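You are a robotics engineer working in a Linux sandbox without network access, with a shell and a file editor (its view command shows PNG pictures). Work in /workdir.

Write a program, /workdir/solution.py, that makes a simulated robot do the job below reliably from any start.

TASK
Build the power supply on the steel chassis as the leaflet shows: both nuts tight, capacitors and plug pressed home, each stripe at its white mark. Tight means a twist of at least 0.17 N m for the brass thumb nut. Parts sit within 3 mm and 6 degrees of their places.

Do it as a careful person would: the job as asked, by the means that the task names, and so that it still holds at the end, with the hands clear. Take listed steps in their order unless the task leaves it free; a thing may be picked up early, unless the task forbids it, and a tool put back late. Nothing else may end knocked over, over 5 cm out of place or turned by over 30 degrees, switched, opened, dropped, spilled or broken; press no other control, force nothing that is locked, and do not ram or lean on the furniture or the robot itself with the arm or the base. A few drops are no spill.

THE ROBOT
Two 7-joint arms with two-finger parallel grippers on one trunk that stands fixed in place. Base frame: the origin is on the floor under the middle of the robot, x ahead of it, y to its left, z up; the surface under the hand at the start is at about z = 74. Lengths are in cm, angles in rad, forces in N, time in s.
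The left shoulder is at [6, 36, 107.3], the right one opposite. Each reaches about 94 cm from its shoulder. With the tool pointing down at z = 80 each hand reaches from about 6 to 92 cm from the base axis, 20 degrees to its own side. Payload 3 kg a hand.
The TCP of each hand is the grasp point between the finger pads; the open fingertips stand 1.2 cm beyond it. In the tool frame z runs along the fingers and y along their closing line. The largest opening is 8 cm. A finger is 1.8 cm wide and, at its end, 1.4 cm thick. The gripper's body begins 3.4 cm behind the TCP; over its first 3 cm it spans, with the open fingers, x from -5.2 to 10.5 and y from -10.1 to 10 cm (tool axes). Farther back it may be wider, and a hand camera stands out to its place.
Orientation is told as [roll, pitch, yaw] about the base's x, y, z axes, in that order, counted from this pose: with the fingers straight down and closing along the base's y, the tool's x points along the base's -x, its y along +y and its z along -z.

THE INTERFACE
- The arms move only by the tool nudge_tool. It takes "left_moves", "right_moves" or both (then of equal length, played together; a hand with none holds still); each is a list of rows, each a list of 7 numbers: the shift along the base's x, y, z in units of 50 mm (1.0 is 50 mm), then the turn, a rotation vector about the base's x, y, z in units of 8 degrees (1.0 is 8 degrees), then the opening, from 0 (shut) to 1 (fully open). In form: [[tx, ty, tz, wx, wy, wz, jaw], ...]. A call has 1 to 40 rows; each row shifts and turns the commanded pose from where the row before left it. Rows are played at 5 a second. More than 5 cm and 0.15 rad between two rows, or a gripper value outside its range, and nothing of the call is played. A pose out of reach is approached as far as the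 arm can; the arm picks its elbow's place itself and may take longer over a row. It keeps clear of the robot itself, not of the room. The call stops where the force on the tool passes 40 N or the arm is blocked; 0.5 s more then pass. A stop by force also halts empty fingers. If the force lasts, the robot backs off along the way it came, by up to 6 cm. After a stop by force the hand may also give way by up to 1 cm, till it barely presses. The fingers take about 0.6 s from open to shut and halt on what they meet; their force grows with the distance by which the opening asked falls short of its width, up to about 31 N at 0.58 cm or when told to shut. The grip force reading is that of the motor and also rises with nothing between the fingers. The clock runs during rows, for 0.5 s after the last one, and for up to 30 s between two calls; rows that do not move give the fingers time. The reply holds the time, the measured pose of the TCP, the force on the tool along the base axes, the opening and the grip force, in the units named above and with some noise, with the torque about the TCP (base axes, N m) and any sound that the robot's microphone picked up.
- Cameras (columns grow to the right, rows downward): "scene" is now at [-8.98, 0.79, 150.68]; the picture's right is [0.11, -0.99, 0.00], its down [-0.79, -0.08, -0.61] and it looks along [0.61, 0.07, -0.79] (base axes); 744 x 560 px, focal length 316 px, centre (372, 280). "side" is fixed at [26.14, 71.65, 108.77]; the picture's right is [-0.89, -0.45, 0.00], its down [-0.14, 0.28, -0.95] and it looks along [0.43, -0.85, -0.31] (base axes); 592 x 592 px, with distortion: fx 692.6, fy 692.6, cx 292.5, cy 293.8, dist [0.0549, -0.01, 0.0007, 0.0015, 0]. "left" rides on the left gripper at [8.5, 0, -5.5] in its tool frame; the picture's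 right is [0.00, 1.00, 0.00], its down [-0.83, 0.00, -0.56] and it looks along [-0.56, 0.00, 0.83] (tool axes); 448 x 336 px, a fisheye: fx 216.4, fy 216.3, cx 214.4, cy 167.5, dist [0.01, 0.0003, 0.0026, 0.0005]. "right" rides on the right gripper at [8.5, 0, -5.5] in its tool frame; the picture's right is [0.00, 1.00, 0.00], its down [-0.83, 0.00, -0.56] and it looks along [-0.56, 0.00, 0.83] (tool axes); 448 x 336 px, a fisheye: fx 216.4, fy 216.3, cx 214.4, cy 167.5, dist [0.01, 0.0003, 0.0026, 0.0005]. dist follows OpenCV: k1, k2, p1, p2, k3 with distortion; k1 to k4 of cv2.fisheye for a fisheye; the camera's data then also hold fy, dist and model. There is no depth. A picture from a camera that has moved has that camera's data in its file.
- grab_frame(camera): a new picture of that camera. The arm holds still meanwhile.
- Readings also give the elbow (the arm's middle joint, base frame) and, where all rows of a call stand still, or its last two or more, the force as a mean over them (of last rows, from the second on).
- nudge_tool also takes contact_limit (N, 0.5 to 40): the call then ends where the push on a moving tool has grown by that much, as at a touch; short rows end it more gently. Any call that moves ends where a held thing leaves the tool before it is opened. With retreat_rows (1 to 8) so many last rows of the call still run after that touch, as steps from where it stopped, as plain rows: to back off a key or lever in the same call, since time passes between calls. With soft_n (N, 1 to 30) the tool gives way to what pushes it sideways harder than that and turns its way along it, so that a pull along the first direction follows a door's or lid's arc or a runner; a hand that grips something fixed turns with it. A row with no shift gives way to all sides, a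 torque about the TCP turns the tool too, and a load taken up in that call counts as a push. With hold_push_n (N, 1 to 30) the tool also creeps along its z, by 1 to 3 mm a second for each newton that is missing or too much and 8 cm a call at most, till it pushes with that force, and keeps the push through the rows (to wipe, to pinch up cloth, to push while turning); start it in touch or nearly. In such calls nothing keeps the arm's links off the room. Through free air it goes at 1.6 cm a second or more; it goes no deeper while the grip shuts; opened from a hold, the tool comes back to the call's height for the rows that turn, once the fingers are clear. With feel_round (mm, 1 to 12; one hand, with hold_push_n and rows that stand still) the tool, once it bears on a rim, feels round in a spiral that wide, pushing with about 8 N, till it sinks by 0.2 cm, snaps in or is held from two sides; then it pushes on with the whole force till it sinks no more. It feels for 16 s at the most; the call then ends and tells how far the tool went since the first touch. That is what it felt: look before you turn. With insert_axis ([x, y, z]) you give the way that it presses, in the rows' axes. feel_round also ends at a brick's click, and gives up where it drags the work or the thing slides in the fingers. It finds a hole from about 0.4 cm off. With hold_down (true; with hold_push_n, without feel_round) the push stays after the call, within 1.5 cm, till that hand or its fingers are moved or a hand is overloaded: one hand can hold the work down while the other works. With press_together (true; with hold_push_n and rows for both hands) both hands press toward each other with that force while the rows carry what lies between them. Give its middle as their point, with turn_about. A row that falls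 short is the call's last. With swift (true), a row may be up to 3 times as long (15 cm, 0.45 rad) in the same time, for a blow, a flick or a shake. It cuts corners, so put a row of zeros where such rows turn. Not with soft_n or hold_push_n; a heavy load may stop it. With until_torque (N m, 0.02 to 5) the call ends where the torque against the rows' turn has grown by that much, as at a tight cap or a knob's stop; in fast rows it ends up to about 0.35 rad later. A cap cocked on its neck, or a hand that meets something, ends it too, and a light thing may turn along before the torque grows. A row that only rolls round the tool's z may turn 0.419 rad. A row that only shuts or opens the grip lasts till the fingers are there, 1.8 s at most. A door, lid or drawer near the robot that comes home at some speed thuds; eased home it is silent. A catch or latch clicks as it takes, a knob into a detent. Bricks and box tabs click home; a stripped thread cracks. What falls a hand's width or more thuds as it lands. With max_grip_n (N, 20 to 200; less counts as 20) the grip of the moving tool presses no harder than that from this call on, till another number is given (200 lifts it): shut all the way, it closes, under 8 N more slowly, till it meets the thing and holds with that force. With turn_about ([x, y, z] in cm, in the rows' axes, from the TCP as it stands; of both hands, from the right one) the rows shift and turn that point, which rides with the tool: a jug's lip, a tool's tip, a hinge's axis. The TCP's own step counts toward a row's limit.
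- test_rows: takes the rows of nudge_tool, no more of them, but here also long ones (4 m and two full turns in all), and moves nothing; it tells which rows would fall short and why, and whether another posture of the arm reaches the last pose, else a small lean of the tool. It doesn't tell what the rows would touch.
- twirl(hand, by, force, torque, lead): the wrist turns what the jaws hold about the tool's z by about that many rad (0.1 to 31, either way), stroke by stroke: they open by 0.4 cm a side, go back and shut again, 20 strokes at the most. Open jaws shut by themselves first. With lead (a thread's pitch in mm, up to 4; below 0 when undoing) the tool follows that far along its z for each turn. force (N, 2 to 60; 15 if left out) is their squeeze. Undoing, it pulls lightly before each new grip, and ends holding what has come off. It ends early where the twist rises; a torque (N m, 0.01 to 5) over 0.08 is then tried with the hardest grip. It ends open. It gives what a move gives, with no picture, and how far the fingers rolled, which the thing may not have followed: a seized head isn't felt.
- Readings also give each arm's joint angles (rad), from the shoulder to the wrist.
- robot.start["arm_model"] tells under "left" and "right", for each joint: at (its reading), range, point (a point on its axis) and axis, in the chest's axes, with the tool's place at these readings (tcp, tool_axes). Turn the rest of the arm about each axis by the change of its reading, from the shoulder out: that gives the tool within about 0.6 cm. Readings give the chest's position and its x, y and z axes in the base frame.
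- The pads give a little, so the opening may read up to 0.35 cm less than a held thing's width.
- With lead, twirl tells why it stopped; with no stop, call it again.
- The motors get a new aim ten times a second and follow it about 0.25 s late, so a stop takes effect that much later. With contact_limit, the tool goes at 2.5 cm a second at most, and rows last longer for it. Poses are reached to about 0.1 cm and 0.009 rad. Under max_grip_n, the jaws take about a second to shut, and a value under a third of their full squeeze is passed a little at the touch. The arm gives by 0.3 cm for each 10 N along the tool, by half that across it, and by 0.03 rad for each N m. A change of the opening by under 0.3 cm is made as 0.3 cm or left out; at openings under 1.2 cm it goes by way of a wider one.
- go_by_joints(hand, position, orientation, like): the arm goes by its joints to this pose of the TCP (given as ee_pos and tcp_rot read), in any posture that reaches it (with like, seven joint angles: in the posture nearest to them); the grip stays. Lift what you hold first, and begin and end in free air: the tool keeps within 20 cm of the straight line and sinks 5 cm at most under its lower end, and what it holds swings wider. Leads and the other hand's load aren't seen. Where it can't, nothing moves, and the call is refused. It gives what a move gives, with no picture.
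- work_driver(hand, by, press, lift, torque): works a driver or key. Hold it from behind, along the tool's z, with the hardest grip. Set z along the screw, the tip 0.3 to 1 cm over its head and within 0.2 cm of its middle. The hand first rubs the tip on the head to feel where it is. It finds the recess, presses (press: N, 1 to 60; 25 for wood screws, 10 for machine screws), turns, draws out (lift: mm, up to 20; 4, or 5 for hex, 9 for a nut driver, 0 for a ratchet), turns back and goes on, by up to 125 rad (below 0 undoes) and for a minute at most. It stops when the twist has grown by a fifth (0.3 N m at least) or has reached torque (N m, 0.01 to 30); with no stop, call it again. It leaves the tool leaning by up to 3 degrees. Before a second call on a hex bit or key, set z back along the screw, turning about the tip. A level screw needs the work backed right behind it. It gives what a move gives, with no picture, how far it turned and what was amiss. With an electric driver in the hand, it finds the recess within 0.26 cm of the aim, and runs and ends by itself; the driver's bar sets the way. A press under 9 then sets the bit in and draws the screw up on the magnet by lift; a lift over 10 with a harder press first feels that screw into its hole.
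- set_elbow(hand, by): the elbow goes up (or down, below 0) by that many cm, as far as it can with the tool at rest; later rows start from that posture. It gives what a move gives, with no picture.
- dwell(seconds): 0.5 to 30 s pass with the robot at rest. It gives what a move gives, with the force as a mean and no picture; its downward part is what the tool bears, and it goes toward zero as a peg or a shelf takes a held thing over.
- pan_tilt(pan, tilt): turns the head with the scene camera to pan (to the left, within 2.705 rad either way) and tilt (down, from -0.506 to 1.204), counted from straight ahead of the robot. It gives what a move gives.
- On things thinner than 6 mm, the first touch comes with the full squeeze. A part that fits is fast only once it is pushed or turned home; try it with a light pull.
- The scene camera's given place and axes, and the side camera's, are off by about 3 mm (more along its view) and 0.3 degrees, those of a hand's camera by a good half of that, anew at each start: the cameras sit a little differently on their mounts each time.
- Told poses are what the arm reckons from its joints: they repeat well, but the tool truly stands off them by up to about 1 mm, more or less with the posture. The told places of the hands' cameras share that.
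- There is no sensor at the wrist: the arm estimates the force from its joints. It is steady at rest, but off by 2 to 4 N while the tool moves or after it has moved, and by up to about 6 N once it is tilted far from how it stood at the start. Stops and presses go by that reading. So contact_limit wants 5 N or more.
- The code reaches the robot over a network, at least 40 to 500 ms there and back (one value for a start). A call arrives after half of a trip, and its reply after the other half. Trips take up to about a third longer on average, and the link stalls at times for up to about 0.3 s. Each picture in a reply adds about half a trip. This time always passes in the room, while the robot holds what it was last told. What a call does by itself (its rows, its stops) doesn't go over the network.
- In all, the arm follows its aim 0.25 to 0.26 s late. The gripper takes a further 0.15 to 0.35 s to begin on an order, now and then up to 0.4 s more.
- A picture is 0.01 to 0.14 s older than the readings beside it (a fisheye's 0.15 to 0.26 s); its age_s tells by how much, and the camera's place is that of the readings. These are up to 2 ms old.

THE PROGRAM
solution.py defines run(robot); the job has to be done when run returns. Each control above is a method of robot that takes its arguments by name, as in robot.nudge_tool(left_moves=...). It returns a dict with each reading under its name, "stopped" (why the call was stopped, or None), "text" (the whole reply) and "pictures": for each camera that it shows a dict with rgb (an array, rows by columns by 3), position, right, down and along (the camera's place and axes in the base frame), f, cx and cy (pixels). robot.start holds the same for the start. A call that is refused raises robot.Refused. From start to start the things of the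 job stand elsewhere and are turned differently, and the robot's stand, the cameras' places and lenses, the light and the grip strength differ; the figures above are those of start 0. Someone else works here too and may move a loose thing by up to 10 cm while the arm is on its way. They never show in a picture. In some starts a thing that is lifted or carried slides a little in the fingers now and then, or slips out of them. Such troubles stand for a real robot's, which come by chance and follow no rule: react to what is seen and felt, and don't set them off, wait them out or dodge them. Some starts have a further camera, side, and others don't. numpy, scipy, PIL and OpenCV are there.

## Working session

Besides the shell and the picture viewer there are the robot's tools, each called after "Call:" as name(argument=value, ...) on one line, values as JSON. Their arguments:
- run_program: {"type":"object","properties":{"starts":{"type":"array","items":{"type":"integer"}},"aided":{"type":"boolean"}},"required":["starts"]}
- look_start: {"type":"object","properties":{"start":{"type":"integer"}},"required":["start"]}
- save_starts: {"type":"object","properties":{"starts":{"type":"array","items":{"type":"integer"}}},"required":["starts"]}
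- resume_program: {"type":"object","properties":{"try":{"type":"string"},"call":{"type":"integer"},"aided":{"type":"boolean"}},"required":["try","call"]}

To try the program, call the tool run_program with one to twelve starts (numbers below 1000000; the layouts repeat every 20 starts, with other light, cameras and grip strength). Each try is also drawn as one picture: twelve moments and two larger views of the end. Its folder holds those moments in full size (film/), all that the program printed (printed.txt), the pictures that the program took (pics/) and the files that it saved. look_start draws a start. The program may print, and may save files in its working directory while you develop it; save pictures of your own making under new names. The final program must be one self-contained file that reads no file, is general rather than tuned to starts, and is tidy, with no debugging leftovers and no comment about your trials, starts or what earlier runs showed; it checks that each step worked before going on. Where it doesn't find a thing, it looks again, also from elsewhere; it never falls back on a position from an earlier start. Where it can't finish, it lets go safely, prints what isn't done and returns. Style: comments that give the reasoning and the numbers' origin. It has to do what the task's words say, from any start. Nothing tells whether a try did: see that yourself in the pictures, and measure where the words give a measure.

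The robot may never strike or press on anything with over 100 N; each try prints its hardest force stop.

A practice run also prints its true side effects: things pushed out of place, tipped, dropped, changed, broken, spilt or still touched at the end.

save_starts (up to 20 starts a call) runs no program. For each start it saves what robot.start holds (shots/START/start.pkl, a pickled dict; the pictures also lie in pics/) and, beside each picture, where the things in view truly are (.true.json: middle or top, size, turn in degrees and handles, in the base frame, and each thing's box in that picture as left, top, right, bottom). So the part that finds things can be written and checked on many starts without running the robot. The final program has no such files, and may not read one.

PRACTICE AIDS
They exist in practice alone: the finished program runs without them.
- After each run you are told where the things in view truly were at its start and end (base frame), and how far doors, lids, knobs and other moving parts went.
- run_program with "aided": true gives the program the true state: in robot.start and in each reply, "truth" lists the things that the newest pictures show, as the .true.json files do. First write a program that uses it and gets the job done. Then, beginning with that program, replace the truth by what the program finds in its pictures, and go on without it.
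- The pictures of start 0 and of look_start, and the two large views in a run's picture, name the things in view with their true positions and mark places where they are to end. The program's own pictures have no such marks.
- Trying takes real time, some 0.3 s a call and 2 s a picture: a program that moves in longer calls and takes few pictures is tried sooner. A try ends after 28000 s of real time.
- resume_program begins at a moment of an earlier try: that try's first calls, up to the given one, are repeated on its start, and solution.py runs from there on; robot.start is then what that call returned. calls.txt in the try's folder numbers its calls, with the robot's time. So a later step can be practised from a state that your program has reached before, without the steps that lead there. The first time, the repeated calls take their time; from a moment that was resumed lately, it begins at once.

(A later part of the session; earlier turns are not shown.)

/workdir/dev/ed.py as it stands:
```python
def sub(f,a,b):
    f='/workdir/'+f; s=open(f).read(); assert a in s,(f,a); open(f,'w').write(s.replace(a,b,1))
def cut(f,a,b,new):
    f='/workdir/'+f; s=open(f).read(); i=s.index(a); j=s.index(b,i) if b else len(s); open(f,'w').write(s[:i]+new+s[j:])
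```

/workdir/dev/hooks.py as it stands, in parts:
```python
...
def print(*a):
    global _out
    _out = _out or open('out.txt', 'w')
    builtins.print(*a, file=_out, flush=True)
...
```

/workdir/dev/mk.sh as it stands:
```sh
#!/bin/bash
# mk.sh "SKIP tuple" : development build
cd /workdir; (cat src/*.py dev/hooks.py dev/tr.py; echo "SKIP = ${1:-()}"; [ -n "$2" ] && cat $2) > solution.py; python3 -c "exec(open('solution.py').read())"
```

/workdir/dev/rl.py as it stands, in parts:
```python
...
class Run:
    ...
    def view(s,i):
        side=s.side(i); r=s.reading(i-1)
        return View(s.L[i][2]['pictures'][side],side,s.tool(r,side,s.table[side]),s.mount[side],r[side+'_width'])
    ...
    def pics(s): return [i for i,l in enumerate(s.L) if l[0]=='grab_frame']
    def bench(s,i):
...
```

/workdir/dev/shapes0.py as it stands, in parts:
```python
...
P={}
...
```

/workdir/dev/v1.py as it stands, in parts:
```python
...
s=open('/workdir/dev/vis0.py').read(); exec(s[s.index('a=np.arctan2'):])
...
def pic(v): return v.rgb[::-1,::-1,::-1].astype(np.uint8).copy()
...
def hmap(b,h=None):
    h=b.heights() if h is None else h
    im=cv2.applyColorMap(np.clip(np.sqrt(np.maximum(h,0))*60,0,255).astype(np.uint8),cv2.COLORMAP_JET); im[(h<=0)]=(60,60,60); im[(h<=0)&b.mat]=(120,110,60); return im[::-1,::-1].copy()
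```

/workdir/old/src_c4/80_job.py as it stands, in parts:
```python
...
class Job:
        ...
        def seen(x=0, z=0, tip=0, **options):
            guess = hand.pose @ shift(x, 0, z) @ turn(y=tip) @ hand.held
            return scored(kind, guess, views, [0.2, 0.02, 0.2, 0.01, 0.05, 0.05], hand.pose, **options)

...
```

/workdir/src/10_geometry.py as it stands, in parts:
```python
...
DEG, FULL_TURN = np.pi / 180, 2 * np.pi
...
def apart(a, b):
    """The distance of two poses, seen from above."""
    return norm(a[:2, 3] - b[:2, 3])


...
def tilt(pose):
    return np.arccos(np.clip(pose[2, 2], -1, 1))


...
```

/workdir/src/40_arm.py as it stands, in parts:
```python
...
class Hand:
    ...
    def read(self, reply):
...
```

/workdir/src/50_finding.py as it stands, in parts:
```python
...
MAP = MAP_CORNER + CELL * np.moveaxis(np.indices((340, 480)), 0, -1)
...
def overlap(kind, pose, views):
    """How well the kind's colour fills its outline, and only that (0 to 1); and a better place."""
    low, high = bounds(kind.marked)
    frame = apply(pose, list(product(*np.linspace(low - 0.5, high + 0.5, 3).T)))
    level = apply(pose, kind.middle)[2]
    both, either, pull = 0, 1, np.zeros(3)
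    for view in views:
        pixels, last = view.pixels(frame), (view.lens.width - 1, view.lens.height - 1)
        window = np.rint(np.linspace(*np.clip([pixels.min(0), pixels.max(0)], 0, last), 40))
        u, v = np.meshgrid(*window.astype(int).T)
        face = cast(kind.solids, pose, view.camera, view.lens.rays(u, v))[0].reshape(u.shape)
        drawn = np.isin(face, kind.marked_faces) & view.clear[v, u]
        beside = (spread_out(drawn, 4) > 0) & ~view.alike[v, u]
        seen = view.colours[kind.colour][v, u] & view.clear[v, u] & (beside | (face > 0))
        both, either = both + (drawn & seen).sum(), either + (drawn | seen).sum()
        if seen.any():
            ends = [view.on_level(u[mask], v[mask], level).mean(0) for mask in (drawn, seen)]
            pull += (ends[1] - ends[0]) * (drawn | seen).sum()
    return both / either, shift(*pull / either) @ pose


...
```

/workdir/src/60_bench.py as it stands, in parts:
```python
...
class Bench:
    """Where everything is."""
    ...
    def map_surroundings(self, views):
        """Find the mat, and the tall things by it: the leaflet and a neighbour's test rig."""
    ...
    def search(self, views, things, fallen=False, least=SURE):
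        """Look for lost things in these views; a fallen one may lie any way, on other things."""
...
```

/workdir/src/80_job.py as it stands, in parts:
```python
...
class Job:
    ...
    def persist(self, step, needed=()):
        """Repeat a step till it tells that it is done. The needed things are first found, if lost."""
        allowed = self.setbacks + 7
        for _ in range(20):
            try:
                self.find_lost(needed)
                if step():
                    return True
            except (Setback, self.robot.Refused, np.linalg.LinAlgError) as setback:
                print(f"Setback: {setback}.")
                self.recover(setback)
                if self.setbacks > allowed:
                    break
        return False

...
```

```bash
cd /workdir && cat > tmp/s2.py <<'E'
exec(open('/workdir/dev/rl.py').read())
R=Run('runs/017_start21'); P=R.pics(); V=[R.view(i) for i in P[:8]]
b=R.bench(P[-1]); b.map_surroundings(V)
def trace(tag,t,f): print(t.kind.name,[(f'{s.score:.2f}',s.pose[:3,3].round(1).tolist(),round(tilt(s.pose)/DEG)) for s in sorted(filter(None,f),key=lambda s:-s.score)][:4])
V=[R.view(i) for i in P[-3:]]
for th in b.things[1:]:
    p=th.pose
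    if apart(p,V[0].tool)>22: continue
    th.pose=None; t0=time.time(); b.search(V,[th],fallen=True); print('   true',p[:3,3],round(tilt(p)/DEG),round(time.time()-t0,1)); th.pose=p
E
python3 tmp/s2.py; ls runs | grep 005_ | tr '\n' ' '
```

```text
capacitor [('1.04', [52.1, -35.5, 1.4], 90), ('1.02', [52.1, -35.5, 1.4], 90), ('0.61', [68.4, -46.0, 1.4], 90), ('0.40', [61.0, -45.5, 1.2], 90)]
   true [ 52.027 -35.473   1.5  ] 90 14.5
capacitor [('1.18', [59.9, -24.1, 1.5], 0), ('1.18', [59.9, -24.1, 1.5], 0), ('0.61', [68.4, -46.0, 1.4], 90), ('0.40', [61.0, -45.5, 1.2], 90)]
   true [ 60.  -24.2   1.4] 0 14.0
plug [('1.49', [50.0, -18.6, 0.7], 90), ('1.49', [50.0, -18.6, 0.7], 90)]
   true [ 50.114 -18.643   0.7  ] 90 6.6
wooden block [('1.14', [59.8, -24.2, 0.0], 0), ('0.50', [62.7, 18.2, -0.1], 0), ('0.50', [62.7, 18.2, -0.1], 0)]
   true [ 60.  -24.2   0. ] 0 5.3
heat sink [('1.16', [58.5, -3.8, 1.6], 0), ('1.16', [58.5, -3.8, 1.6], 0), ('1.13', [58.3, -4.0, 1.8], 0), ('1.11', [58.7, -3.5, 1.2], 0)]
   true [58.5 -3.9  1.6] 0 10.5
thumb nut []
   true [58.5 -3.9  2.7] 0 2.5
005_start0 005_start12 005_start15 005_start4 005_start6 005_start9 /workdir/src/50_finding.py:81: RuntimeWarning: Mean of empty slice.
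  ends = [view.on_level(u[mask], v[mask], level).mean(0) for mask in (drawn, seen)]
numpy/_core/_methods.py:136: RuntimeWarning: invalid value encountered in divide
  ret = um.true_divide(
/workdir/src/50_finding.py:74: RuntimeWarning: invalid value encountered in cast
  u, v = np.meshgrid(*window.astype(int).T)
Traceback (most recent call last):
  File "/workdir/tmp/s2.py", line 9, in <module>
    th.pose=None; t0=time.time(); b.search(V,[th],fallen=True); print('   true',p[:3,3],round(tilt(p)/DEG),round(time.time()-t0,1)); th.pose=p
                                  ~~~~~~~~^^^^^^^^^^^^^^^^^^^^
  File "/workdir/src/60_bench.py", line 98, in search
    found = [identify(kind, guesses, views) for guesses in places]
             ~~~~~~~~^^^^^^^^^^^^^^^^^^^^^^
  File "/workdir/src/50_finding.py", line 131, in identify
    ranked.append(overlap(kind, pose, views))
                  ~~~~~~~^^^^^^^^^^^^^^^^^^^
  File "/workdir/src/50_finding.py", line 76, in overlap
    drawn = np.isin(face, kind.marked_faces) & view.clear[v, u]
                                               ~~~~~~~~~~^^^^^^
IndexError: index -9223372036854775808 is out of bounds for axis 0 with size 336
```

```bash
cd /workdir && python3 - <<'E'
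exec(open('dev/ed.py').read())
sub('src/50_finding.py','if seen.any():','if seen.any() and drawn.any():')
sub('src/80_job.py','except (Setback, self.robot.Refused, np.linalg.LinAlgError) as setback:','''# A fit to a picture that shows nothing like the thing can also break down.
            except (Setback, self.robot.Refused, ValueError, IndexError, cv2.error) as setback:''')
E
cat > tmp/s1.py <<'E'
exec(open('/workdir/dev/rl.py').read())
R=Run('runs/017_start21'); V=[R.view(i) for i in R.pics()[:8]]
b=Bench(); b.map_surroundings(V); print(MAP[b.mat].min(0),MAP[b.mat].max(0))
b.search(V,b.things); W=R.view(R.pics()[-1])
im=np.hstack([pic(V[0]),pic(W)])
cv2.imwrite('tmp/m.png',np.hstack([im,hmap(b)[4:]]))
E
python3 tmp/s1.py; python3 tmp/s2.py | tail -4; dev/mk.sh "(0,1,2,3,4,5,6,7)"
```

```text
[ 38.25 -35.25] [84.5  23.75]
thumb nut []
   true [58.5 -3.9  2.7] 0 2.3
rectifier [('0.34', [69.6, -41.9, 0.0], 0), ('0.34', [69.6, -41.9, 0.0], 0), ('0.08', [33.9, -45.9, 1.4], 90), ('-0.14', [34.7, -45.0, -0.0], 0)]
   true [58.5 -3.9  1.9] 0 3.7
```

View /workdir/tmp/m.png

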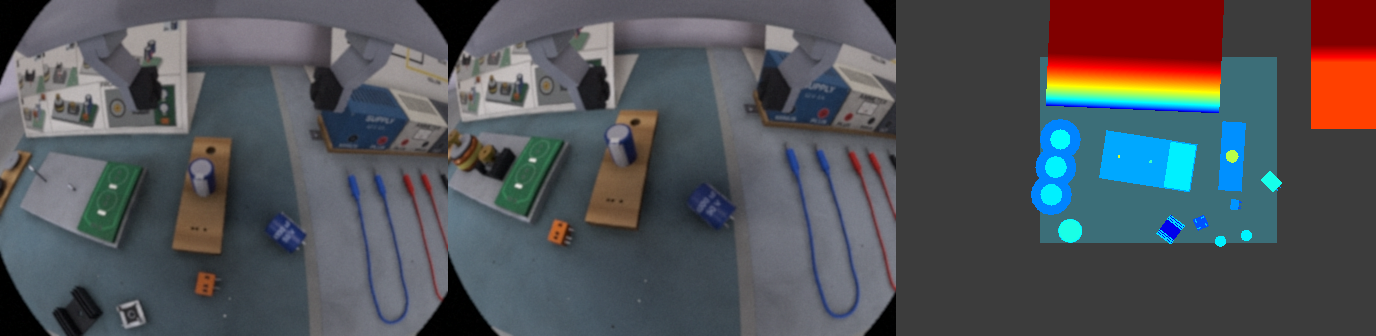

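Call:
run_program(starts=[0,1,2,8,19], aided=true)

```text
start 0: the program ran to its end; ended at 2435 s after 1112 calls; force stops 0; side effects: none; picture: runs/018_start0/film.png
truly, at the start (base frame, cm): steel chassis middle [62.3, 5.0, 77.1], turned -90.0 degrees; rubber disc middle [48.7, 24.7, 76.3], turned 93.0 degrees; rubber disc middle [55.7, 25.1, 76.3], turned 93.0 degrees; steel disc middle [62.7, 25.5, 76.3], turned 93.0 degrees; ring transformer middle [46.1, 9.7, 75.5], turned 179.0 degrees; finned heat sink middle [46.8, -9.2, 75.0], turned -24.0 degrees; square rectifier middle [72.7, 6.7, 74.9], turned -143.0 degrees; brass thumb nut middle [53.7, -10.7, 75.2], turned -25.0 degrees; brass thumb nut middle [48.7, -20.5, 75.2], turned 108.0 degrees; blue capacitor middle [69.6, -27.3, 75.5], turned -69.0 degrees; blue capacitor middle [55.4, -24.2, 75.5], turned -167.0 degrees; orange terminal plug middle [61.2, -12.2, 75.9], turned 92.0 degrees; capacitor block middle [67.0, -12.0, 74.7], turned -88.0 degrees; blue banana plug middle [65.7, -35.6, 74.6], turned 90.0 degrees; blue banana lead middle [53.5, -38.2, 74.3]; peg board middle [55.7, 25.1, 75.3], turned -87.0 degrees
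truly, at the end (base frame, cm): steel chassis middle [64.6, -4.4, 77.9], turned -86.0 degrees; rubber disc middle [48.7, 24.7, 76.3], turned 93.0 degrees; rubber disc middle [55.7, 25.1, 76.3], turned 93.0 degrees; steel disc middle [62.7, 25.5, 76.3], turned 93.0 degrees; ring transformer middle [46.1, 9.7, 75.5], turned 179.0 degrees; finned heat sink middle [46.8, -9.2, 75.0], turned -24.0 degrees; square rectifier middle [76.2, 6.6, 74.9], turned -166.0 degrees; brass thumb nut middle [53.7, -10.7, 75.2], turned -25.0 degrees; brass thumb nut middle [48.7, -20.5, 75.2], turned 108.0 degrees; blue capacitor middle [64.6, -12.3, 79.5], turned 94.0 degrees; blue capacitor middle [68.6, -12.1, 79.5], turned 94.0 degrees; orange terminal plug middle [61.7, -11.8, 78.4], turned 83.0 degrees; brown mailer right front ear middle [48.1, 56.4, 74.1], turned to -0.0 degrees (shut 90.0, open 0.0); brown mailer front wall middle [48.0, 68.0, 74.1], turned to -0.0 degrees (shut 90.0, open 0.0); red banana lead middle [53.5, -50.2, 74.3]; brown mailer left front ear middle [48.1, 79.7, 74.1], turned to -0.0 degrees (shut 90.0, open 0.0)
truly, parts that move: brown mailer right front ear turns from 90 (shut) to 0 (open) degrees: -0 at the start, -0 to -0 on the way, -0 at the end; brown mailer front wall turns from 90 (shut) to 0 (open) degrees: -0 at the start, -0 to -0 on the way, -0 at the end; brown mailer left front ear turns from 90 (shut) to 0 (open) degrees: -0 at the start, -0 to -0 on the way, -0 at the end; brown mailer right inner wall turns from 90 (shut) to 0 (open) degrees: 0 at the start, 0 to 0 on the way, 0 at the end; brown mailer right wall top turns from 90 (shut) to 0 (open) degrees: 0 at the start, 0 to 0 on the way, 0 at the end; brown mailer right outer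 wall turns from 90 (shut) to 0 (open) degrees: -0 at the start, -0 to -0 on the way, -0 at the end; brown mailer right back ear turns from 90 (shut) to 0 (open) degrees: 0 at the start, 0 to 0 on the way, 0 at the end

start 1: the program ran to its end; ended at 686 s after 375 calls; force stops 0; side effects: none; picture: runs/018_start1/film.png
truly, at the start (base frame, cm): steel chassis middle [58.7, -3.3, 77.1], turned -99.0 degrees; rubber disc middle [50.2, 21.0, 76.3], turned 81.0 degrees; rubber disc middle [57.1, 19.9, 76.3], turned 81.0 degrees; steel disc middle [64.0, 18.8, 76.3], turned 81.0 degrees; ring transformer middle [41.2, 16.4, 75.5], turned -178.0 degrees; finned heat sink middle [41.5, -8.7, 75.0], turned -37.0 degrees; square rectifier middle [43.2, -16.4, 74.9], turned -65.0 degrees; brass thumb nut middle [38.7, -21.3, 75.2], turned 95.0 degrees; brass thumb nut middle [40.1, -27.7, 75.2], turned -154.0 degrees; blue capacitor middle [53.4, -34.2, 75.5], turned -135.0 degrees; blue capacitor middle [60.0, -24.2, 77.2], turned 86.0 degrees; orange terminal plug middle [47.7, -25.2, 74.7], turned 173.0 degrees; peg board middle [57.1, 19.9, 75.3], turned -99.0 degrees; capacitor block middle [60.0, -24.2, 74.7], turned -94.0 degrees; leaflet middle [80.9, 0.1, 87.3], turned -93.0 degrees; brown mailer right inner wall middle [52.5, 37.1, 74.1], turned to 0.0 degrees (shut 90.0, open 0.0)
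truly, at the end (base frame, cm): steel chassis middle [58.6, -3.3, 77.1], turned -99.0 degrees; rubber disc middle [50.2, 21.0, 76.3], turned 81.0 degrees; rubber disc middle [57.1, 19.9, 76.3], turned 81.0 degrees; steel disc middle [64.0, 18.8, 76.3], turned 81.0 degrees; ring transformer middle [41.2, 16.4, 75.5], turned -178.0 degrees; finned heat sink middle [41.5, -8.7, 75.0], turned -37.0 degrees; square rectifier middle [43.2, -16.4, 74.9], turned -65.0 degrees; brass thumb nut middle [38.7, -21.3, 75.2], turned 95.0 degrees; brass thumb nut middle [40.1, -27.7, 75.2], turned -154.0 degrees; blue capacitor middle [56.9, -11.2, 78.2], turned 81.0 degrees; blue capacitor middle [60.8, -11.8, 78.2], turned 81.0 degrees; orange terminal plug middle [53.1, -10.6, 77.0], turned 81.0 degrees; brown mailer front wall middle [43.0, 58.0, 74.1], turned to -0.0 degrees (shut 90.0, open 0.0); brown mailer left front ear middle [43.1, 69.7, 74.1], turned to -0.0 degrees (shut 90.0, open 0.0); red banana lead middle [48.5, -60.2, 74.3]; brown mailer right front ear middle [43.1, 46.4, 74.1], turned to -0.0 degrees (shut 90.0, open 0.0)
truly, parts that move: brown mailer right inner wall turns from 90 (shut) to 0 (open) degrees: 0 at the start, 0 to 0 on the way, 0 at the end; brown mailer front wall turns from 90 (shut) to 0 (open) degrees: -0 at the start, -0 to -0 on the way, -0 at the end; brown mailer left front ear turns from 90 (shut) to 0 (open) degrees: -0 at the start, -0 to -0 on the way, -0 at the end; brown mailer right front ear turns from 90 (shut) to 0 (open) degrees: -0 at the start, -0 to -0 on the way, -0 at the end; brown mailer right wall top turns from 90 (shut) to 0 (open) degrees: 0 at the start, 0 to 0 on the way, 0 at the end; brown mailer right outer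 wall turns from 90 (shut) to 0 (open) degrees: -0 at the start, -0 to -0 on the way, -0 at the end

start 2: the program ran to its end; ended at 2077 s after 1149 calls; force stops 1, the hardest at 40 N; side effects: none; picture: runs/018_start2/film.png
truly, at the start (base frame, cm): steel chassis middle [52.3, 5.0, 77.1], turned -90.0 degrees; rubber disc middle [41.3, 30.8, 76.3], turned 74.0 degrees; rubber disc middle [48.0, 28.9, 76.3], turned 74.0 degrees; steel disc middle [54.8, 27.0, 76.3], turned 74.0 degrees; ring transformer middle [37.7, 12.0, 75.5], turned 76.0 degrees; finned heat sink middle [41.8, -22.8, 75.0], turned 13.0 degrees; square rectifier middle [41.4, -2.8, 74.9], turned -133.0 degrees; brass thumb nut middle [40.4, -13.3, 75.2], turned -164.0 degrees; brass thumb nut middle [30.5, -15.8, 75.2], turned 19.0 degrees; blue capacitor middle [62.0, -22.3, 75.5], turned -30.0 degrees; blue capacitor middle [52.1, -24.7, 75.5], turned 122.0 degrees; orange terminal plug middle [39.6, -8.4, 74.7], turned -179.0 degrees; leaflet middle [76.0, 5.9, 87.3], turned -92.0 degrees; peg board middle [48.0, 28.9, 75.3], turned -106.0 degrees; capacitor block middle [54.3, -15.5, 74.7], turned -90.0 degrees; blue banana plug middle [55.7, -35.6, 74.6], turned 90.0 degrees
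truly, at the end (base frame, cm): steel chassis middle [52.2, 3.1, 77.1], turned -89.0 degrees; rubber disc middle [41.3, 30.8, 76.3], turned 74.0 degrees; rubber disc middle [48.0, 28.9, 76.3], turned 74.0 degrees; steel disc middle [54.8, 27.0, 76.3], turned 74.0 degrees; ring transformer middle [37.7, 12.0, 75.5], turned 76.0 degrees; finned heat sink middle [41.8, -22.8, 75.0], turned 13.0 degrees; square rectifier middle [41.4, -2.8, 74.9], turned -133.0 degrees; brass thumb nut middle [40.4, -13.3, 75.2], turned -164.0 degrees; brass thumb nut middle [30.5, -15.8, 75.2], turned 19.0 degrees; blue capacitor middle [55.9, -4.9, 78.2], turned 91.0 degrees; blue capacitor middle [51.9, -4.9, 78.2], turned 91.0 degrees; orange terminal plug middle [39.7, -8.3, 74.7], turned -180.0 degrees; brown mailer right front ear middle [38.1, 56.4, 74.1], turned to -0.0 degrees (shut 90.0, open 0.0); brown mailer front wall middle [38.0, 68.0, 74.1], turned to -0.0 degrees (shut 90.0, open 0.0); red banana lead middle [43.5, -50.2, 74.3]; brown mailer right outer wall middle [47.6, 55.0, 74.1], turned to -0.0 degrees (shut 90.0, open 0.0)
truly, parts that move: brown mailer right front ear turns from 90 (shut) to 0 (open) degrees: -0 at the start, -0 to -0 on the way, -0 at the end; brown mailer front wall turns from 90 (shut) to 0 (open) degrees: -0 at the start, -0 to -0 on the way, -0 at the end; brown mailer right outer wall turns from 90 (shut) to 0 (open) degrees: -0 at the start, -0 to -0 on the way, -0 at the end; brown mailer right inner wall turns from 90 (shut) to 0 (open) degrees: 0 at the start, 0 to 0 on the way, 0 at the end; brown mailer right wall top turns from 90 (shut) to 0 (open) degrees: 0 at the start, 0 to 0 on the way, 0 at the end

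start 8: the program ran to its end; ended at 2420 s after 1303 calls; force stops 2, the hardest at 79 N; side effects: none; picture: runs/018_start8/film.png
truly, at the start (base frame, cm): steel chassis middle [45.0, 8.6, 77.1], turned 86.0 degrees; rubber disc middle [40.1, 26.3, 76.3], turned 103.0 degrees; rubber disc middle [46.9, 27.9, 76.3], turned 103.0 degrees; steel disc middle [53.7, 29.5, 76.3], turned 103.0 degrees; ring transformer middle [31.0, 1.5, 75.5], turned -177.0 degrees; finned heat sink middle [31.3, 17.3, 75.0], turned 80.0 degrees; square rectifier middle [55.9, 1.4, 74.9], turned -177.0 degrees; brass thumb nut middle [31.7, -10.6, 75.2], turned 126.0 degrees; brass thumb nut middle [39.7, -8.7, 75.2], turned -153.0 degrees; blue capacitor middle [51.5, -18.5, 77.2], turned 99.0 degrees; blue capacitor middle [45.5, -19.5, 77.2], turned 99.0 degrees; orange terminal plug middle [51.5, -6.5, 74.7], turned 91.0 degrees; peg board middle [46.9, 27.9, 75.3], turned -77.0 degrees; capacitor block middle [45.5, -19.5, 74.7], turned -81.0 degrees; brown mailer right inner wall middle [42.5, 47.1, 74.1], turned to 0.0 degrees (shut 90.0, open 0.0); blue banana plug middle [50.7, -35.6, 74.6], turned 90.0 degrees
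truly, at the end (base frame, cm): steel chassis middle [44.1, 9.0, 77.1], turned 82.0 degrees; rubber disc middle [40.1, 26.3, 76.3], turned 103.0 degrees; rubber disc middle [46.9, 27.9, 76.3], turned 103.0 degrees; steel disc middle [53.7, 29.5, 76.3], turned 103.0 degrees; ring transformer middle [31.0, 1.5, 75.5], turned -177.0 degrees; finned heat sink middle [31.3, 17.3, 75.0], turned 80.0 degrees; square rectifier middle [55.9, 1.4, 74.9], turned -177.0 degrees; brass thumb nut middle [31.7, -10.6, 75.2], turned 126.0 degrees; brass thumb nut middle [39.7, -8.7, 75.2], turned -153.0 degrees; blue capacitor middle [45.7, 16.8, 78.2], turned -98.0 degrees; blue capacitor middle [41.7, 17.4, 78.2], turned -98.0 degrees; orange terminal plug middle [49.4, 16.3, 77.0], turned -98.0 degrees; brown mailer right front ear middle [33.1, 56.4, 74.1], turned to -0.0 degrees (shut 90.0, open 0.0); brown mailer front wall middle [33.0, 68.0, 74.1], turned to -0.0 degrees (shut 90.0, open 0.0); red banana lead middle [38.5, -50.2, 74.3]; brown mailer right outer wall middle [42.5, 55.0, 74.1], turned to -0.0 degrees (shut 90.0, open 0.0)
truly, parts that move: brown mailer right inner wall turns from 90 (shut) to 0 (open) degrees: 0 at the start, 0 to 0 on the way, 0 at the end; brown mailer right front ear turns from 90 (shut) to 0 (open) degrees: -0 at the start, -0 to -0 on the way, -0 at the end; brown mailer front wall turns from 90 (shut) to 0 (open) degrees: -0 at the start, -0 to -0 on the way, -0 at the end; brown mailer right outer wall turns from 90 (shut) to 0 (open) degrees: -0 at the start, -0 to -0 on the way, -0 at the end; brown mailer right wall top turns from 90 (shut) to 0 (open) degrees: 0 at the start, 0 to 0 on the way, 0 at the end

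start 19: the program ran to its end; ended at 2564 s after 1051 calls; force stops 0; side effects: none; picture: runs/018_start19/film.png
truly, at the start (base frame, cm): steel chassis middle [51.9, 7.7, 77.1], turned 104.0 degrees; rubber disc middle [37.8, 26.0, 76.3], turned 92.0 degrees; rubber disc middle [44.8, 26.3, 76.3], turned 92.0 degrees; steel disc middle [51.8, 26.6, 76.3], turned 92.0 degrees; ring transformer middle [38.7, 36.0, 75.5], turned -125.0 degrees; finned heat sink middle [32.6, 13.9, 75.0], turned -54.0 degrees; square rectifier middle [34.8, -15.8, 74.9], turned 3.0 degrees; brass thumb nut middle [37.9, -6.6, 75.2], turned 104.0 degrees; brass thumb nut middle [31.7, -6.1, 75.2], turned -90.0 degrees; blue capacitor middle [65.6, -24.5, 75.5], turned 57.0 degrees; blue capacitor middle [57.8, -25.2, 75.5], turned 29.0 degrees; orange terminal plug middle [40.1, 2.1, 74.7], turned -13.0 degrees; leaflet middle [72.8, 5.8, 87.3], turned -92.0 degrees; peg board middle [44.8, 26.3, 75.3], turned -88.0 degrees; capacitor block middle [49.3, -15.5, 74.7], turned -90.0 degrees; blue banana plug middle [50.7, -35.6, 74.6], turned 90.0 degrees
truly, at the end (base frame, cm): steel chassis middle [51.8, 7.4, 77.1], turned 105.0 degrees; rubber disc middle [37.8, 26.0, 76.3], turned 92.0 degrees; rubber disc middle [44.8, 26.3, 76.3], turned 92.0 degrees; steel disc middle [51.8, 26.6, 76.3], turned 92.0 degrees; ring transformer middle [38.7, 36.0, 75.5], turned -125.0 degrees; finned heat sink middle [32.6, 13.9, 75.0], turned -54.0 degrees; square rectifier middle [34.8, -15.8, 74.9], turned 3.0 degrees; brass thumb nut middle [37.9, -6.6, 75.2], turned 104.0 degrees; brass thumb nut middle [31.7, -6.1, 75.2], turned -90.0 degrees; blue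 capacitor middle [50.2, 15.3, 78.2], turned -75.0 degrees; blue capacitor middle [46.3, 14.2, 78.2], turned -75.0 degrees; orange terminal plug middle [40.1, 2.1, 74.7], turned -13.0 degrees; brown mailer front wall middle [33.0, 68.0, 74.1], turned to -0.0 degrees (shut 90.0, open 0.0); red banana lead middle [38.5, -50.2, 74.3]; brown mailer right outer wall middle [42.6, 55.0, 74.1], turned to -0.0 degrees (shut 90.0, open 0.0); brown mailer middle [42.6, 68.0, 74.1], turned -90.0 degrees
truly, parts that move: brown mailer right front ear turns from 90 (shut) to 0 (open) degrees: -0 at the start, -0 to -0 on the way, -0 at the end; brown mailer front wall turns from 90 (shut) to 0 (open) degrees: -0 at the start, -0 to -0 on the way, -0 at the end; brown mailer right outer wall turns from 90 (shut) to 0 (open) degrees: -0 at the start, -0 to -0 on the way, -0 at the end; brown mailer right inner wall turns from 90 (shut) to 0 (open) degrees: 0 at the start, 0 to 0 on the way, 0 at the end; brown mailer right wall top turns from 90 (shut) to 0 (open) degrees: 0 at the start, 0 to 0 on the way, 0 at the end
```

```bash
cd /workdir; cat dev/o.sh; W=190 dev/o.sh 018_start1 190 400 | grep -v " base \| hold " | head -70
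```

```text
#!/bin/bash
# o.sh RUN_startK from to : trace lines of calls from..to
awk -v a=${2:-0} -v b=${3:-99999} '{ if (match($0,/^#[0-9]+/)) n=substr($0,2,RLENGTH-1)+0; else if (match($0,/^   \[[0-9]+/)) n=substr($0,5,RLENGTH-4)+0; if (n>=a && n<=b) print }' /workdir/runs/$1/out.txt | sed 's/-\.00/0/g; s/\([[ ]\)\.00/\10/g; s/nudge_tool //; s/ | $//; s/tool went since the first touch/went/' | cut -c1-${W:-170}
#196 part capaci [44.84 2.51 1.48] err[.04 .01 -.02] y30 t90 0.94 1.12 [.22 .13 -.01 0 0 .01]
#196 move ===== capacitor right stand grip 0 gap 0.80 bite 0.43 cost 6.55 [45.30 1.75 2.26 -1.04 .96 0] [65.91 -25.38 4.10 1.51 -.61 0]
#199 part capaci [44.85 2.51 1.49] err[.05 .01 -.01] y30 t90 0.94 1.20 [.01 0 0 0 0 0]
#203 part capaci [44.83 2.51 1.48] err[.03 .01 -.02] y30 t90 0.91 1.18 [-.01 .01 -.01 0 0 0]
#206 shut r p[45.24 1.73 2.26] F[-1.7  1.1  2.7] w2.88 [-.06 -.02 .02 0 0 0]
#208 grip capaci [44.78 2.48 1.48] err[-.02 -.02 -.02] y30 t90
#222 down r p[65.96 -25.32 4.07] F[-0.7 -0.8  6.9] w2.88 [0 -.06 .02]
#229 part capaci [66.02 -24.55 3.23] err[.02 .05 .03] y-103 0.88 1.53 [.01 -.01 .02 0 -.01 -.16]
#229 move ===== capacitor right press grip 0 gap 0.80 bite 0.80 cost 2.27 [59.94 -24.18 4.10 .96 0 0] [60.87 -11.76 5.10 .89 0 0]
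#232 part capaci [59.93 -24.15 3.21] err[-.07 .05 .01] y86 0.67 1.44 [.01 .03 0 0 0 0]
#236 part capaci [59.93 -24.15 3.22] err[-.07 .05 .02] y86 0.81 1.66 [0 0 .01 0 0 0]
#239 shut r p[59.93 -24.09 4.11] F[0.9 0.5 3.6] w2.94 [-.02 .06 0 0 -.01 0]
#241 grip capaci [59.88 -24.12 3.22] err[-.02 -.02 .02] y87
   [251 t=433.4] touch
   [252 t=434.9] touch
#252 pins on r p[60.97 -11.71 5.66] F[1.5 0.8 4.6] w2.97 0.56
   [253 t=452.3]  | the right went: [-0.03, -0.04, -0.14]
#253 felt r p[60.97 -11.73 5.53] F[ 0.4 -5.8 11. ] w2.97 [-.02 -.06 -.43]
#253 down r p[60.97 -11.73 5.53] F[ 0.4 -5.8 11. ] w2.97 [-.02 -.06 -.43]
#263 part capaci [60.91 -11.78 4.66] err[.01 .02 .06] y81 0.84 1.50 [-.03 -.02 .45 0 0 -.02]
#263 seated? [.02 .02 .45] 1.44 0.00
   [269 t=476.9] touch
   [270 t=478.4] touch
#270 top r p[60.94 -11.66 8.29] F[0.8 0.8 3.4] w0.0 0.47
   [271 t=481.2]  | heard: snap
#271 top r p[61.01 -11.62 7.88] F[-11.5  -2.3  31.3] w0.0 0.06
#272 top r p[61.00 -11.63 7.87] F[-9.8 -2.2 32.8] w0.0 0.05
#273 seated? [.03 -.01 0] 1.49 0.00
#273 move ===== capacitor right press grip 0 gap 0.80 bite 0.80 cost 2.84 [66.00 -24.55 4.10 -.48 0 0] [56.98 -11.12 5.10 2.72 .01 -.01]
#278 part capaci [66.06 -24.56 3.21] err[.06 .04 .01] y-103 0.85 1.90 [.04 -.01 0 0 0 -.01]
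#283 part capaci [66.06 -24.57 3.21] err[.06 .03 .01] y-103 0.91 1.94 [0 0 0 0 0 .01]
#286 shut r p[66.02 -24.56 4.13] F[-0.4 -1.1  4.1] w2.97 [-.01 0 .03 -.01 0 0]
#288 grip capaci [66.05 -24.57 3.21] err[.05 -.07 .01] y-104
   [304 t=535.2] touch
   [305 t=536.6] touch
#305 pins on r p[56.97 -11.10 5.71] F[-0.6  0.9  3.9] w2.97 0.58
   [306 t=553.8]  | the right went: [-0.12, 0.0, -0.23]
#306 felt r p[56.83 -11.09 5.48] F[-5.8 -1.5 11.5] w2.97 [-.15 .05 -.35]
#306 down r p[56.83 -11.09 5.48] F[-5.8 -1.5 11.5] w2.97 [-.15 .05 -.35]
#316 part capaci [56.79 -11.08 4.58] err[-.11 .02 .08] y81 0.86 1.88 [-.01 0 .37 0 0 .01]
#316 seated? [-.02 -.11 .37] 0.80 0.00
   [322 t=579.9] touch
   [323 t=581.5] touch
#323 top r p[56.96 -11.12 8.22] F[0.5 1.  3.9] w0.0 0.40
   [324 t=584.2]  | heard: snap
#324 top r p[56.98 -11.14 7.83] F[-6.3 -2.9 29.9] w0.0 0.01
#325 top r p[56.98 -11.15 7.83] F[-7.8 -3.7 34.2] w0.0 0.01
#326 seated? [-.03 -.09 0] 0.83 0.00
#326 move ===== plug right press grip 0 gap 0.80 bite 0.90 cost 2.36 [54.08 -23.83 2.75 -.07 0 0] [53.14 -10.51 3.75 -.16 .01 0]
#329 part plug [54.10 -23.86 1.95] err[0 -.06 .05] y86 0.76 1.58 [.01 -.03 0 0 0 .01]
#333 part plug [54.09 -23.84 1.94] err[-.01 -.04 .04] y86 0.68 1.39 [0 .02 -.01 0 0 0]
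#336 shut r p[54.10 -23.84 2.78] F[2.3 0.9 4.2] w2.34 [.01 0 .05 0 0 .01]
#338 grip plug [54.09 -23.84 1.94] err[-.01 -.04 -.06] y86
   [348 t=624.3] touch
   [349 t=625.7] touch
#349 pins on r p[53.18 -10.48 4.37] F[0.7 2.1 3.5] w2.34 0.58
   [350 t=641.7] it sank and bears again, or is held from two sides | the right went: [-0.1, -0.13, -0.16]
#350 felt r p[53.08 -10.63 4.17] F[0.9 1.  2. ] w2.34 [.09 -.12 -.38]
#350 down r p[53.08 -10.63 4.17] F[0.9 1.  2. ] w2.34 [.09 -.12 -.38]
#360 part plug [53.06 -10.61 3.37] err[-.04 -.01 -.03] y81 0.88 1.75 [-.01 .02 .42 0 0 .01]
#360 seated? [.01 -.02 .42] 0.17 0.00
   [366 t=667.9] touch
   [367 t=669.3] touch
#367 top r p[53.11 -10.57 5.86] F[0.5 1.  3.2] w0.0 0.47
   [368 t=672.1]  | heard: snap
#368 top r p[53.11 -10.55 5.44] F[-6.1 -3.  29.7] w0.0 0.05
#369 top r p[53.11 -10.55 5.43] F[-7.8 -4.1 34.5] w0.0 0.04
#370 seated? [.03 -.04 0] 0.10 0.00
The power supply is built.
END 375 76 686.3 61.972147484
```

```bash
cd /workdir && for k in 0 2 8 19; do echo == $k; grep "Setback\|=====" runs/018_start$k/out.txt | cut -c1-42 | tr '\n' '|' | sed 's/Setback: the //g; s/move ===== //g' | cut -c1-1500; echo; done
```

```text
== 0
#97 capacitor right lay grip 0 |fingers missed the capacitor.|#125 capacitor right lay grip 2|#152 capacitor right lay grip 0|#184 capacitor right stand grip|Setback: there is no room to grip the capa|Setback: there is no room to grip the capa|Setback: there is no room to grip the capa|Setback: there is no room to grip the capa|Setback: there is no room to grip the capa|Setback: there is no room to grip the capa|Setback: there is no room to grip the capa|Setback: there is no room to grip the capa|#356 capacitor right press grip|#411 capacitor right stand grip|#448 capacitor right press grip|#499 plug right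 press grip 0 ga|chassis is not where it was.|chassis was not found.|chassis was not found.|chassis was not found.|chassis was not found.|chassis was not found.|chassis was not found.|chassis was not found.|

== 2
Setback: there is no room to grip the plug|Setback: there is no room to grip the plug|Setback: there is no room to grip the plug|Setback: there is no room to grip the plug|Setback: there is no room to grip the plug|Setback: there is no room to grip the plug|Setback: there is no room to grip the plug|Setback: there is no room to grip the plug|#215 capacitor right lay grip 1|hand met something.|#263 capacitor right lay grip 1|capacitor has moved.|#274 capacitor right lay grip 1|capacitor is not where it was|#298 capacitor right lay grip 1|capacitor has moved.|#309 capacitor right lay grip 1|capacitor is not where it was|#333 capacitor right lay grip 1|capacitor is not where it was|#359 capacitor right lay grip 1|capacitor has moved.|#370 capacitor right lay grip 1|capacitor is not where it was|#394 capacitor right lay grip 1|hand met something.|#442 capacitor right lay grip 1|#473 capacitor right lay grip 0|#504 capacitor left stand grip |#548 capacitor right press grip|Setback: there is no room to grip the plug|Setback: there is no room to grip the plug|Setback: there is no room to grip the plug|Setback: there is no room to grip the plug|Setback: there is no room to grip the plug|Setback: there is no room to grip the plug|Setback: there is no room to grip the plug|Setback: there is no room to grip the plug|#733 capacitor right lay grip 6|capacitor is not where it was|#753 capacitor right lay grip 6|#784 capacitor left stand grip |#825 capacitor right press grip|Setback: there 

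== 8
Setback: there is no room to grip the plug|Setback: there is no room to grip the plug|Setback: there is no room to grip the plug|Setback: there is no room to grip the plug|Setback: there is no room to grip the plug|Setback: there is no room to grip the plug|Setback: there is no room to grip the plug|Setback: there is no room to grip the plug|#207 capacitor right press grip|Setback: there is no room to grip the plug|Setback: there is no room to grip the plug|Setback: there is no room to grip the plug|Setback: there is no room to grip the plug|Setback: there is no room to grip the plug|Setback: there is no room to grip the plug|Setback: there is no room to grip the plug|Setback: there is no room to grip the plug|#397 capacitor right press grip|capacitor does not go in.|#468 capacitor right press grip|#530 plug right lay grip 0 gap |#557 plug left stand grip 0 gap|#596 plug left press grip 0 gap|Setback: there is no room to set the plug |#646 plug right lay grip 1 gap |fingers missed the plug.|#681 plug right lay grip 1 gap |#711 plug left stand grip 0 gap|#746 plug left press grip 0 gap|Setback: there is no room to set the plug |#794 plug left stand grip 0 gap|#846 plug left press grip 0 gap|Setback: there is no room to set the plug |#905 plug left stand grip 0 gap|#958 plug left press grip 0 gap|Setback: there is no room to set the plug |#1011 plug left stand grip 0 ga|#1062 plug left press grip 0 ga|Setback: there is no room to set the plug |#1117 plug left lay grip 0 gap |ha

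== 19
Setback: there is no room to grip the plug|Setback: there is no room to grip the plug|Setback: there is no room to grip the plug|Setback: there is no room to grip the plug|Setback: there is no room to grip the plug|Setback: there is no room to grip the plug|Setback: there is no room to grip the plug|Setback: there is no room to grip the plug|#269 capacitor right lay grip 1|#301 capacitor right stand grip|#332 capacitor right lay grip 9|#364 capacitor right lay grip 0|#392 capacitor right stand grip|#428 capacitor right press grip|Setback: there is no room to grip the plug|Setback: there is no room to grip the plug|Setback: there is no room to grip the plug|Setback: there is no room to grip the plug|Setback: there is no room to grip the plug|Setback: there is no room to grip the plug|Setback: there is no room to grip the plug|Setback: there is no room to grip the plug|#656 capacitor left press grip |Setback: there is no room to grip the plug|Setback: there is no room to grip the plug|Setback: there is no room to grip the plug|Setback: there is no room to grip the plug|Setback: there is no room to grip the plug|Setback: there is no room to grip the plug|Setback: there is no room to grip the plug|Setback: there is no room to grip the plug|Setback: there is no room to grip the plug|Setback: there is no room to grip the plug|Setback: there is no room to grip the plug|Setback: there is no room to grip the plug|Setback: there is no room to grip the plug|Setback: there is no room to 
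```

```bash
cd /workdir && W=170 dev/o.sh 018_start0 97 232 | grep -v " base \| hold " | head -42; echo ...; W=200 dev/o.sh 018_start0 485 545 | head -40
```

```text
#97 block [.90 486.25] [.92 702.30] [.56 261.18] [.66 361.88]
#97 move ===== capacitor right lay grip 0 gap 0.80 bite 0.80 cost 2.29 [56.26 -23.95 1.49 .23 0 0] [59.45 -21.50 1.49 0 0 0]
#100 part capaci [55.44 -24.16 1.49] err[.04 .04 -.01] y-167 t90 0.94 1.10 [.04 .03 0 0 0 -.01]
#104 part capaci [55.43 -24.16 1.50] err[2.33 -7.36 0] y-92 t90 0.51 0.58 [-.01 0 .01 0 0 0]
#107 shut r p[56.30 -23.93 1.41] F[-1.3  0.3  1.6] w0.0 [0 .02 -.10 0 0 0]
Setback: the fingers missed the capacitor.
#119 search capacitor [53.12 -16.73 1.48] err[.02 .07 -.02] y-92 t90 tilt 90 [.77 .77 .27 .25]
#125 block [.89 472.83] [.91 690.17] [.55 243.60] [.65 352.04]
#125 move ===== capacitor right lay grip 2 gap 0.80 bite 0.90 cost 2.79 [53.41 -16.76 2.91 1.54 0 0] [58.85 -21.50 2.91 1.57 0 0]
#128 part capaci [53.17 -16.72 1.49] err[.07 .08 -.01] y-92 t90 0.96 0.72 [.05 .03 0 0 0 -.01]
#132 part capaci [53.16 -16.74 1.48] err[.06 .06 -.02] y-92 t90 0.89 0.68 [-.01 -.02 -.01 0 0 0]
#135 shut r p[53.47 -16.67 2.97] F[-2.1  0.4  2.9] w4.14 [.02 .10 .07 0 .01 0]
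#137 grip capaci [53.17 -16.74 1.48] err[-.03 .16 -.02] y-95 t89
   [144 t=270.5] touch
   [145 t=272.0] touch
#145 down r p[58.86 -21.39 3.00] F[-0.3  0.4 -0.2] w4.11 [-.01 0 -.02]
#152 part capaci [58.47 -21.44 1.43] err[.07 .06 -.07] y-90 t90 0.89 0.69 [-.09 .07 -.06 0 0 -.02]
#152 move ===== capacitor right lay grip 0 gap 0.80 bite 0.80 cost 2.38 [59.36 -21.47 1.49 -.02 0 0] [59.45 -21.50 1.49 0 0 0]
#155 part capaci [58.48 -21.36 1.49] err[.08 .14 -.01] y-90 t90 0.89 0.71 [.01 .06 0 0 0 .01]
#159 part capaci [58.48 -21.39 1.48] err[.08 .11 -.02] y-90 t90 0.90 0.69 [0 -.06 -.01 0 0 .02]
#162 shut r p[59.40 -21.39 1.53] F[-1.4  0.4  1. ] w2.89 [.03 .01 .05 0 0 -.01]
#164 grip capaci [58.48 -21.37 1.48] err[.08 .13 -.02] y-90 t90
   [176 t=317.0] touch
   [177 t=318.5] touch
#177 down r p[59.46 -21.45 1.51] F[-1.8 -0.3  0.2] w2.85 [.02 .05 .03]
#184 part capaci [58.53 -20.97 1.43] err[.03 .13 -.07] y-90 t90 0.92 0.79 [-.01 .47 -.06 0 0 0]
#184 move ===== capacitor right stand grip 0 gap 0.80 bite 0.60 cost 6.54 [59.42 -20.98 1.97 0 .96 0] [66.70 -12.32 4.07 1.07 -.61 0]
#187 part capaci [58.52 -20.99 1.49] err[.02 .11 -.01] y-90 t90 0.92 0.80 [-.01 -.02 0 0 0 0]
#191 part capaci [58.54 -20.97 1.47] err[.04 .13 -.03] y-90 t90 0.92 0.81 [.02 0 -.02 0 0 .01]
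#194 shut r p[59.50 -20.98 1.97] F[ 0.4 -0.9  0.8] w2.92 [.07 .01 .02 0 0 0]
#196 grip capaci [58.54 -20.97 1.47] err[.04 .03 -.03] y-91 t90
#211 down r p[66.73 -12.38 4.20] F[-2.7  1.8  4.2] w2.92 [-.01 -.01 -.02]
#218 part capaci [66.89 -12.08 3.23] err[-.01 .02 .03] y-107 0.88 1.27 [-.09 -.13 .02 0 0 -2.94]
Setback: there is no room to grip the capacitor.
...
#489 base chassi [62.10 4.90 3.11] err[-.10 0 .01] y-91 0.90 [-.08 -.05 .01 0 0 0]
#489 part capaci [61.45 -3.05 4.46] err[-.05 .05 .06] y89 0.86 1.35 [-.03 .01 .25 0 .01 0]
#489 seated? [-.03 .02 .25] 0.20 0.43
#492 base chassi [62.14 4.90 3.10] err[-.06 0 0] y-91 0.81 [.02 0 0 0 0 0]
   [495 t=967.1] touch
   [496 t=968.6] touch
#496 top r p[61.40 -3.05 8.01] F[-1.4  1.1  1.3] w0.0 0.19
   [497 t=971.4]  | heard: snap
#497 top r p[61.46 -3.00 7.79] F[-10.7  -4.   29.2] w0.0 -0.03
#498 top r p[61.47 -2.99 7.79] F[-12.4  -4.7  33.1] w0.0 -0.03
#499 seated? [-.03 .01 0] 0.34 0.43
#499 move ===== plug right press grip 0 gap 0.80 bite 0.82 cost 3.80 [61.18 -12.11 3.53 .01 0 0] [57.64 -2.99 4.53 -.03 0 0]
#502 part plug [61.17 -12.11 1.95] err[-.03 .09 .05] y92 0.83 1.62 [-.02 0 0 0 0 .03]
#506 part plug [61.16 -12.10 1.93] err[-.04 .10 .03] y92 0.81 1.55 [0 .02 -.02 0 0 -.01]
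#509 shut r p[61.15 -12.09 3.61] F[-0.4  2.3  0.5] w2.33 [-.01 .01 .10 -.01 0 0]
#511 grip plug [61.16 -12.10 1.93] err[-.04 0 -.07] y92
#515 hold plug [67.10 -3.26 9.18] err[0 .04 -.02] y89 0.91 0.91
#515 base chassi [62.15 4.89 3.10] err[-.05 -.01 0] y-91 0.91 [.02 -.01 0 0 0 0]
#520 hold plug [57.65 -2.98 4.39] err[-.05 .02 -.01] y89 0.98 0.98
   [522 t=1012.5] touch
   [523 t=1014.0] touch
#523 pins on r p[57.60 -2.95 5.19] F[-1.8  0.7  1. ] w2.33 0.56
   [524 t=1031.4] it sank and bears again, or is held from two sides | the right went: [-0.46, -0.3, -0.59] / heard: snap
#524 felt r p[57.13 -3.25 4.56] F[-1.   1.4  1.9] w2.33 [.50 -.28 .07]
#524 AGAIN r p[57.13 -3.25 4.56] F[-1.   1.4  1.9] w2.33
#528 SLID plug [66.84 -3.22 9.29] err[.04 .08 -.11] y90 t21 0.64 0.25 [.41 0 .06 0 .38 0]
#528 base chassi [62.03 4.90 3.10] err[-8.37 .20 -3.40] y-88 t28 -0.10 [-.09 0 0 0 0 0]
Setback: the chassis is not where it was.
   [532 t=1046.3]  | heard: pop
   [533 t=1047.6] touch
   [534 t=1049.0] touch
```

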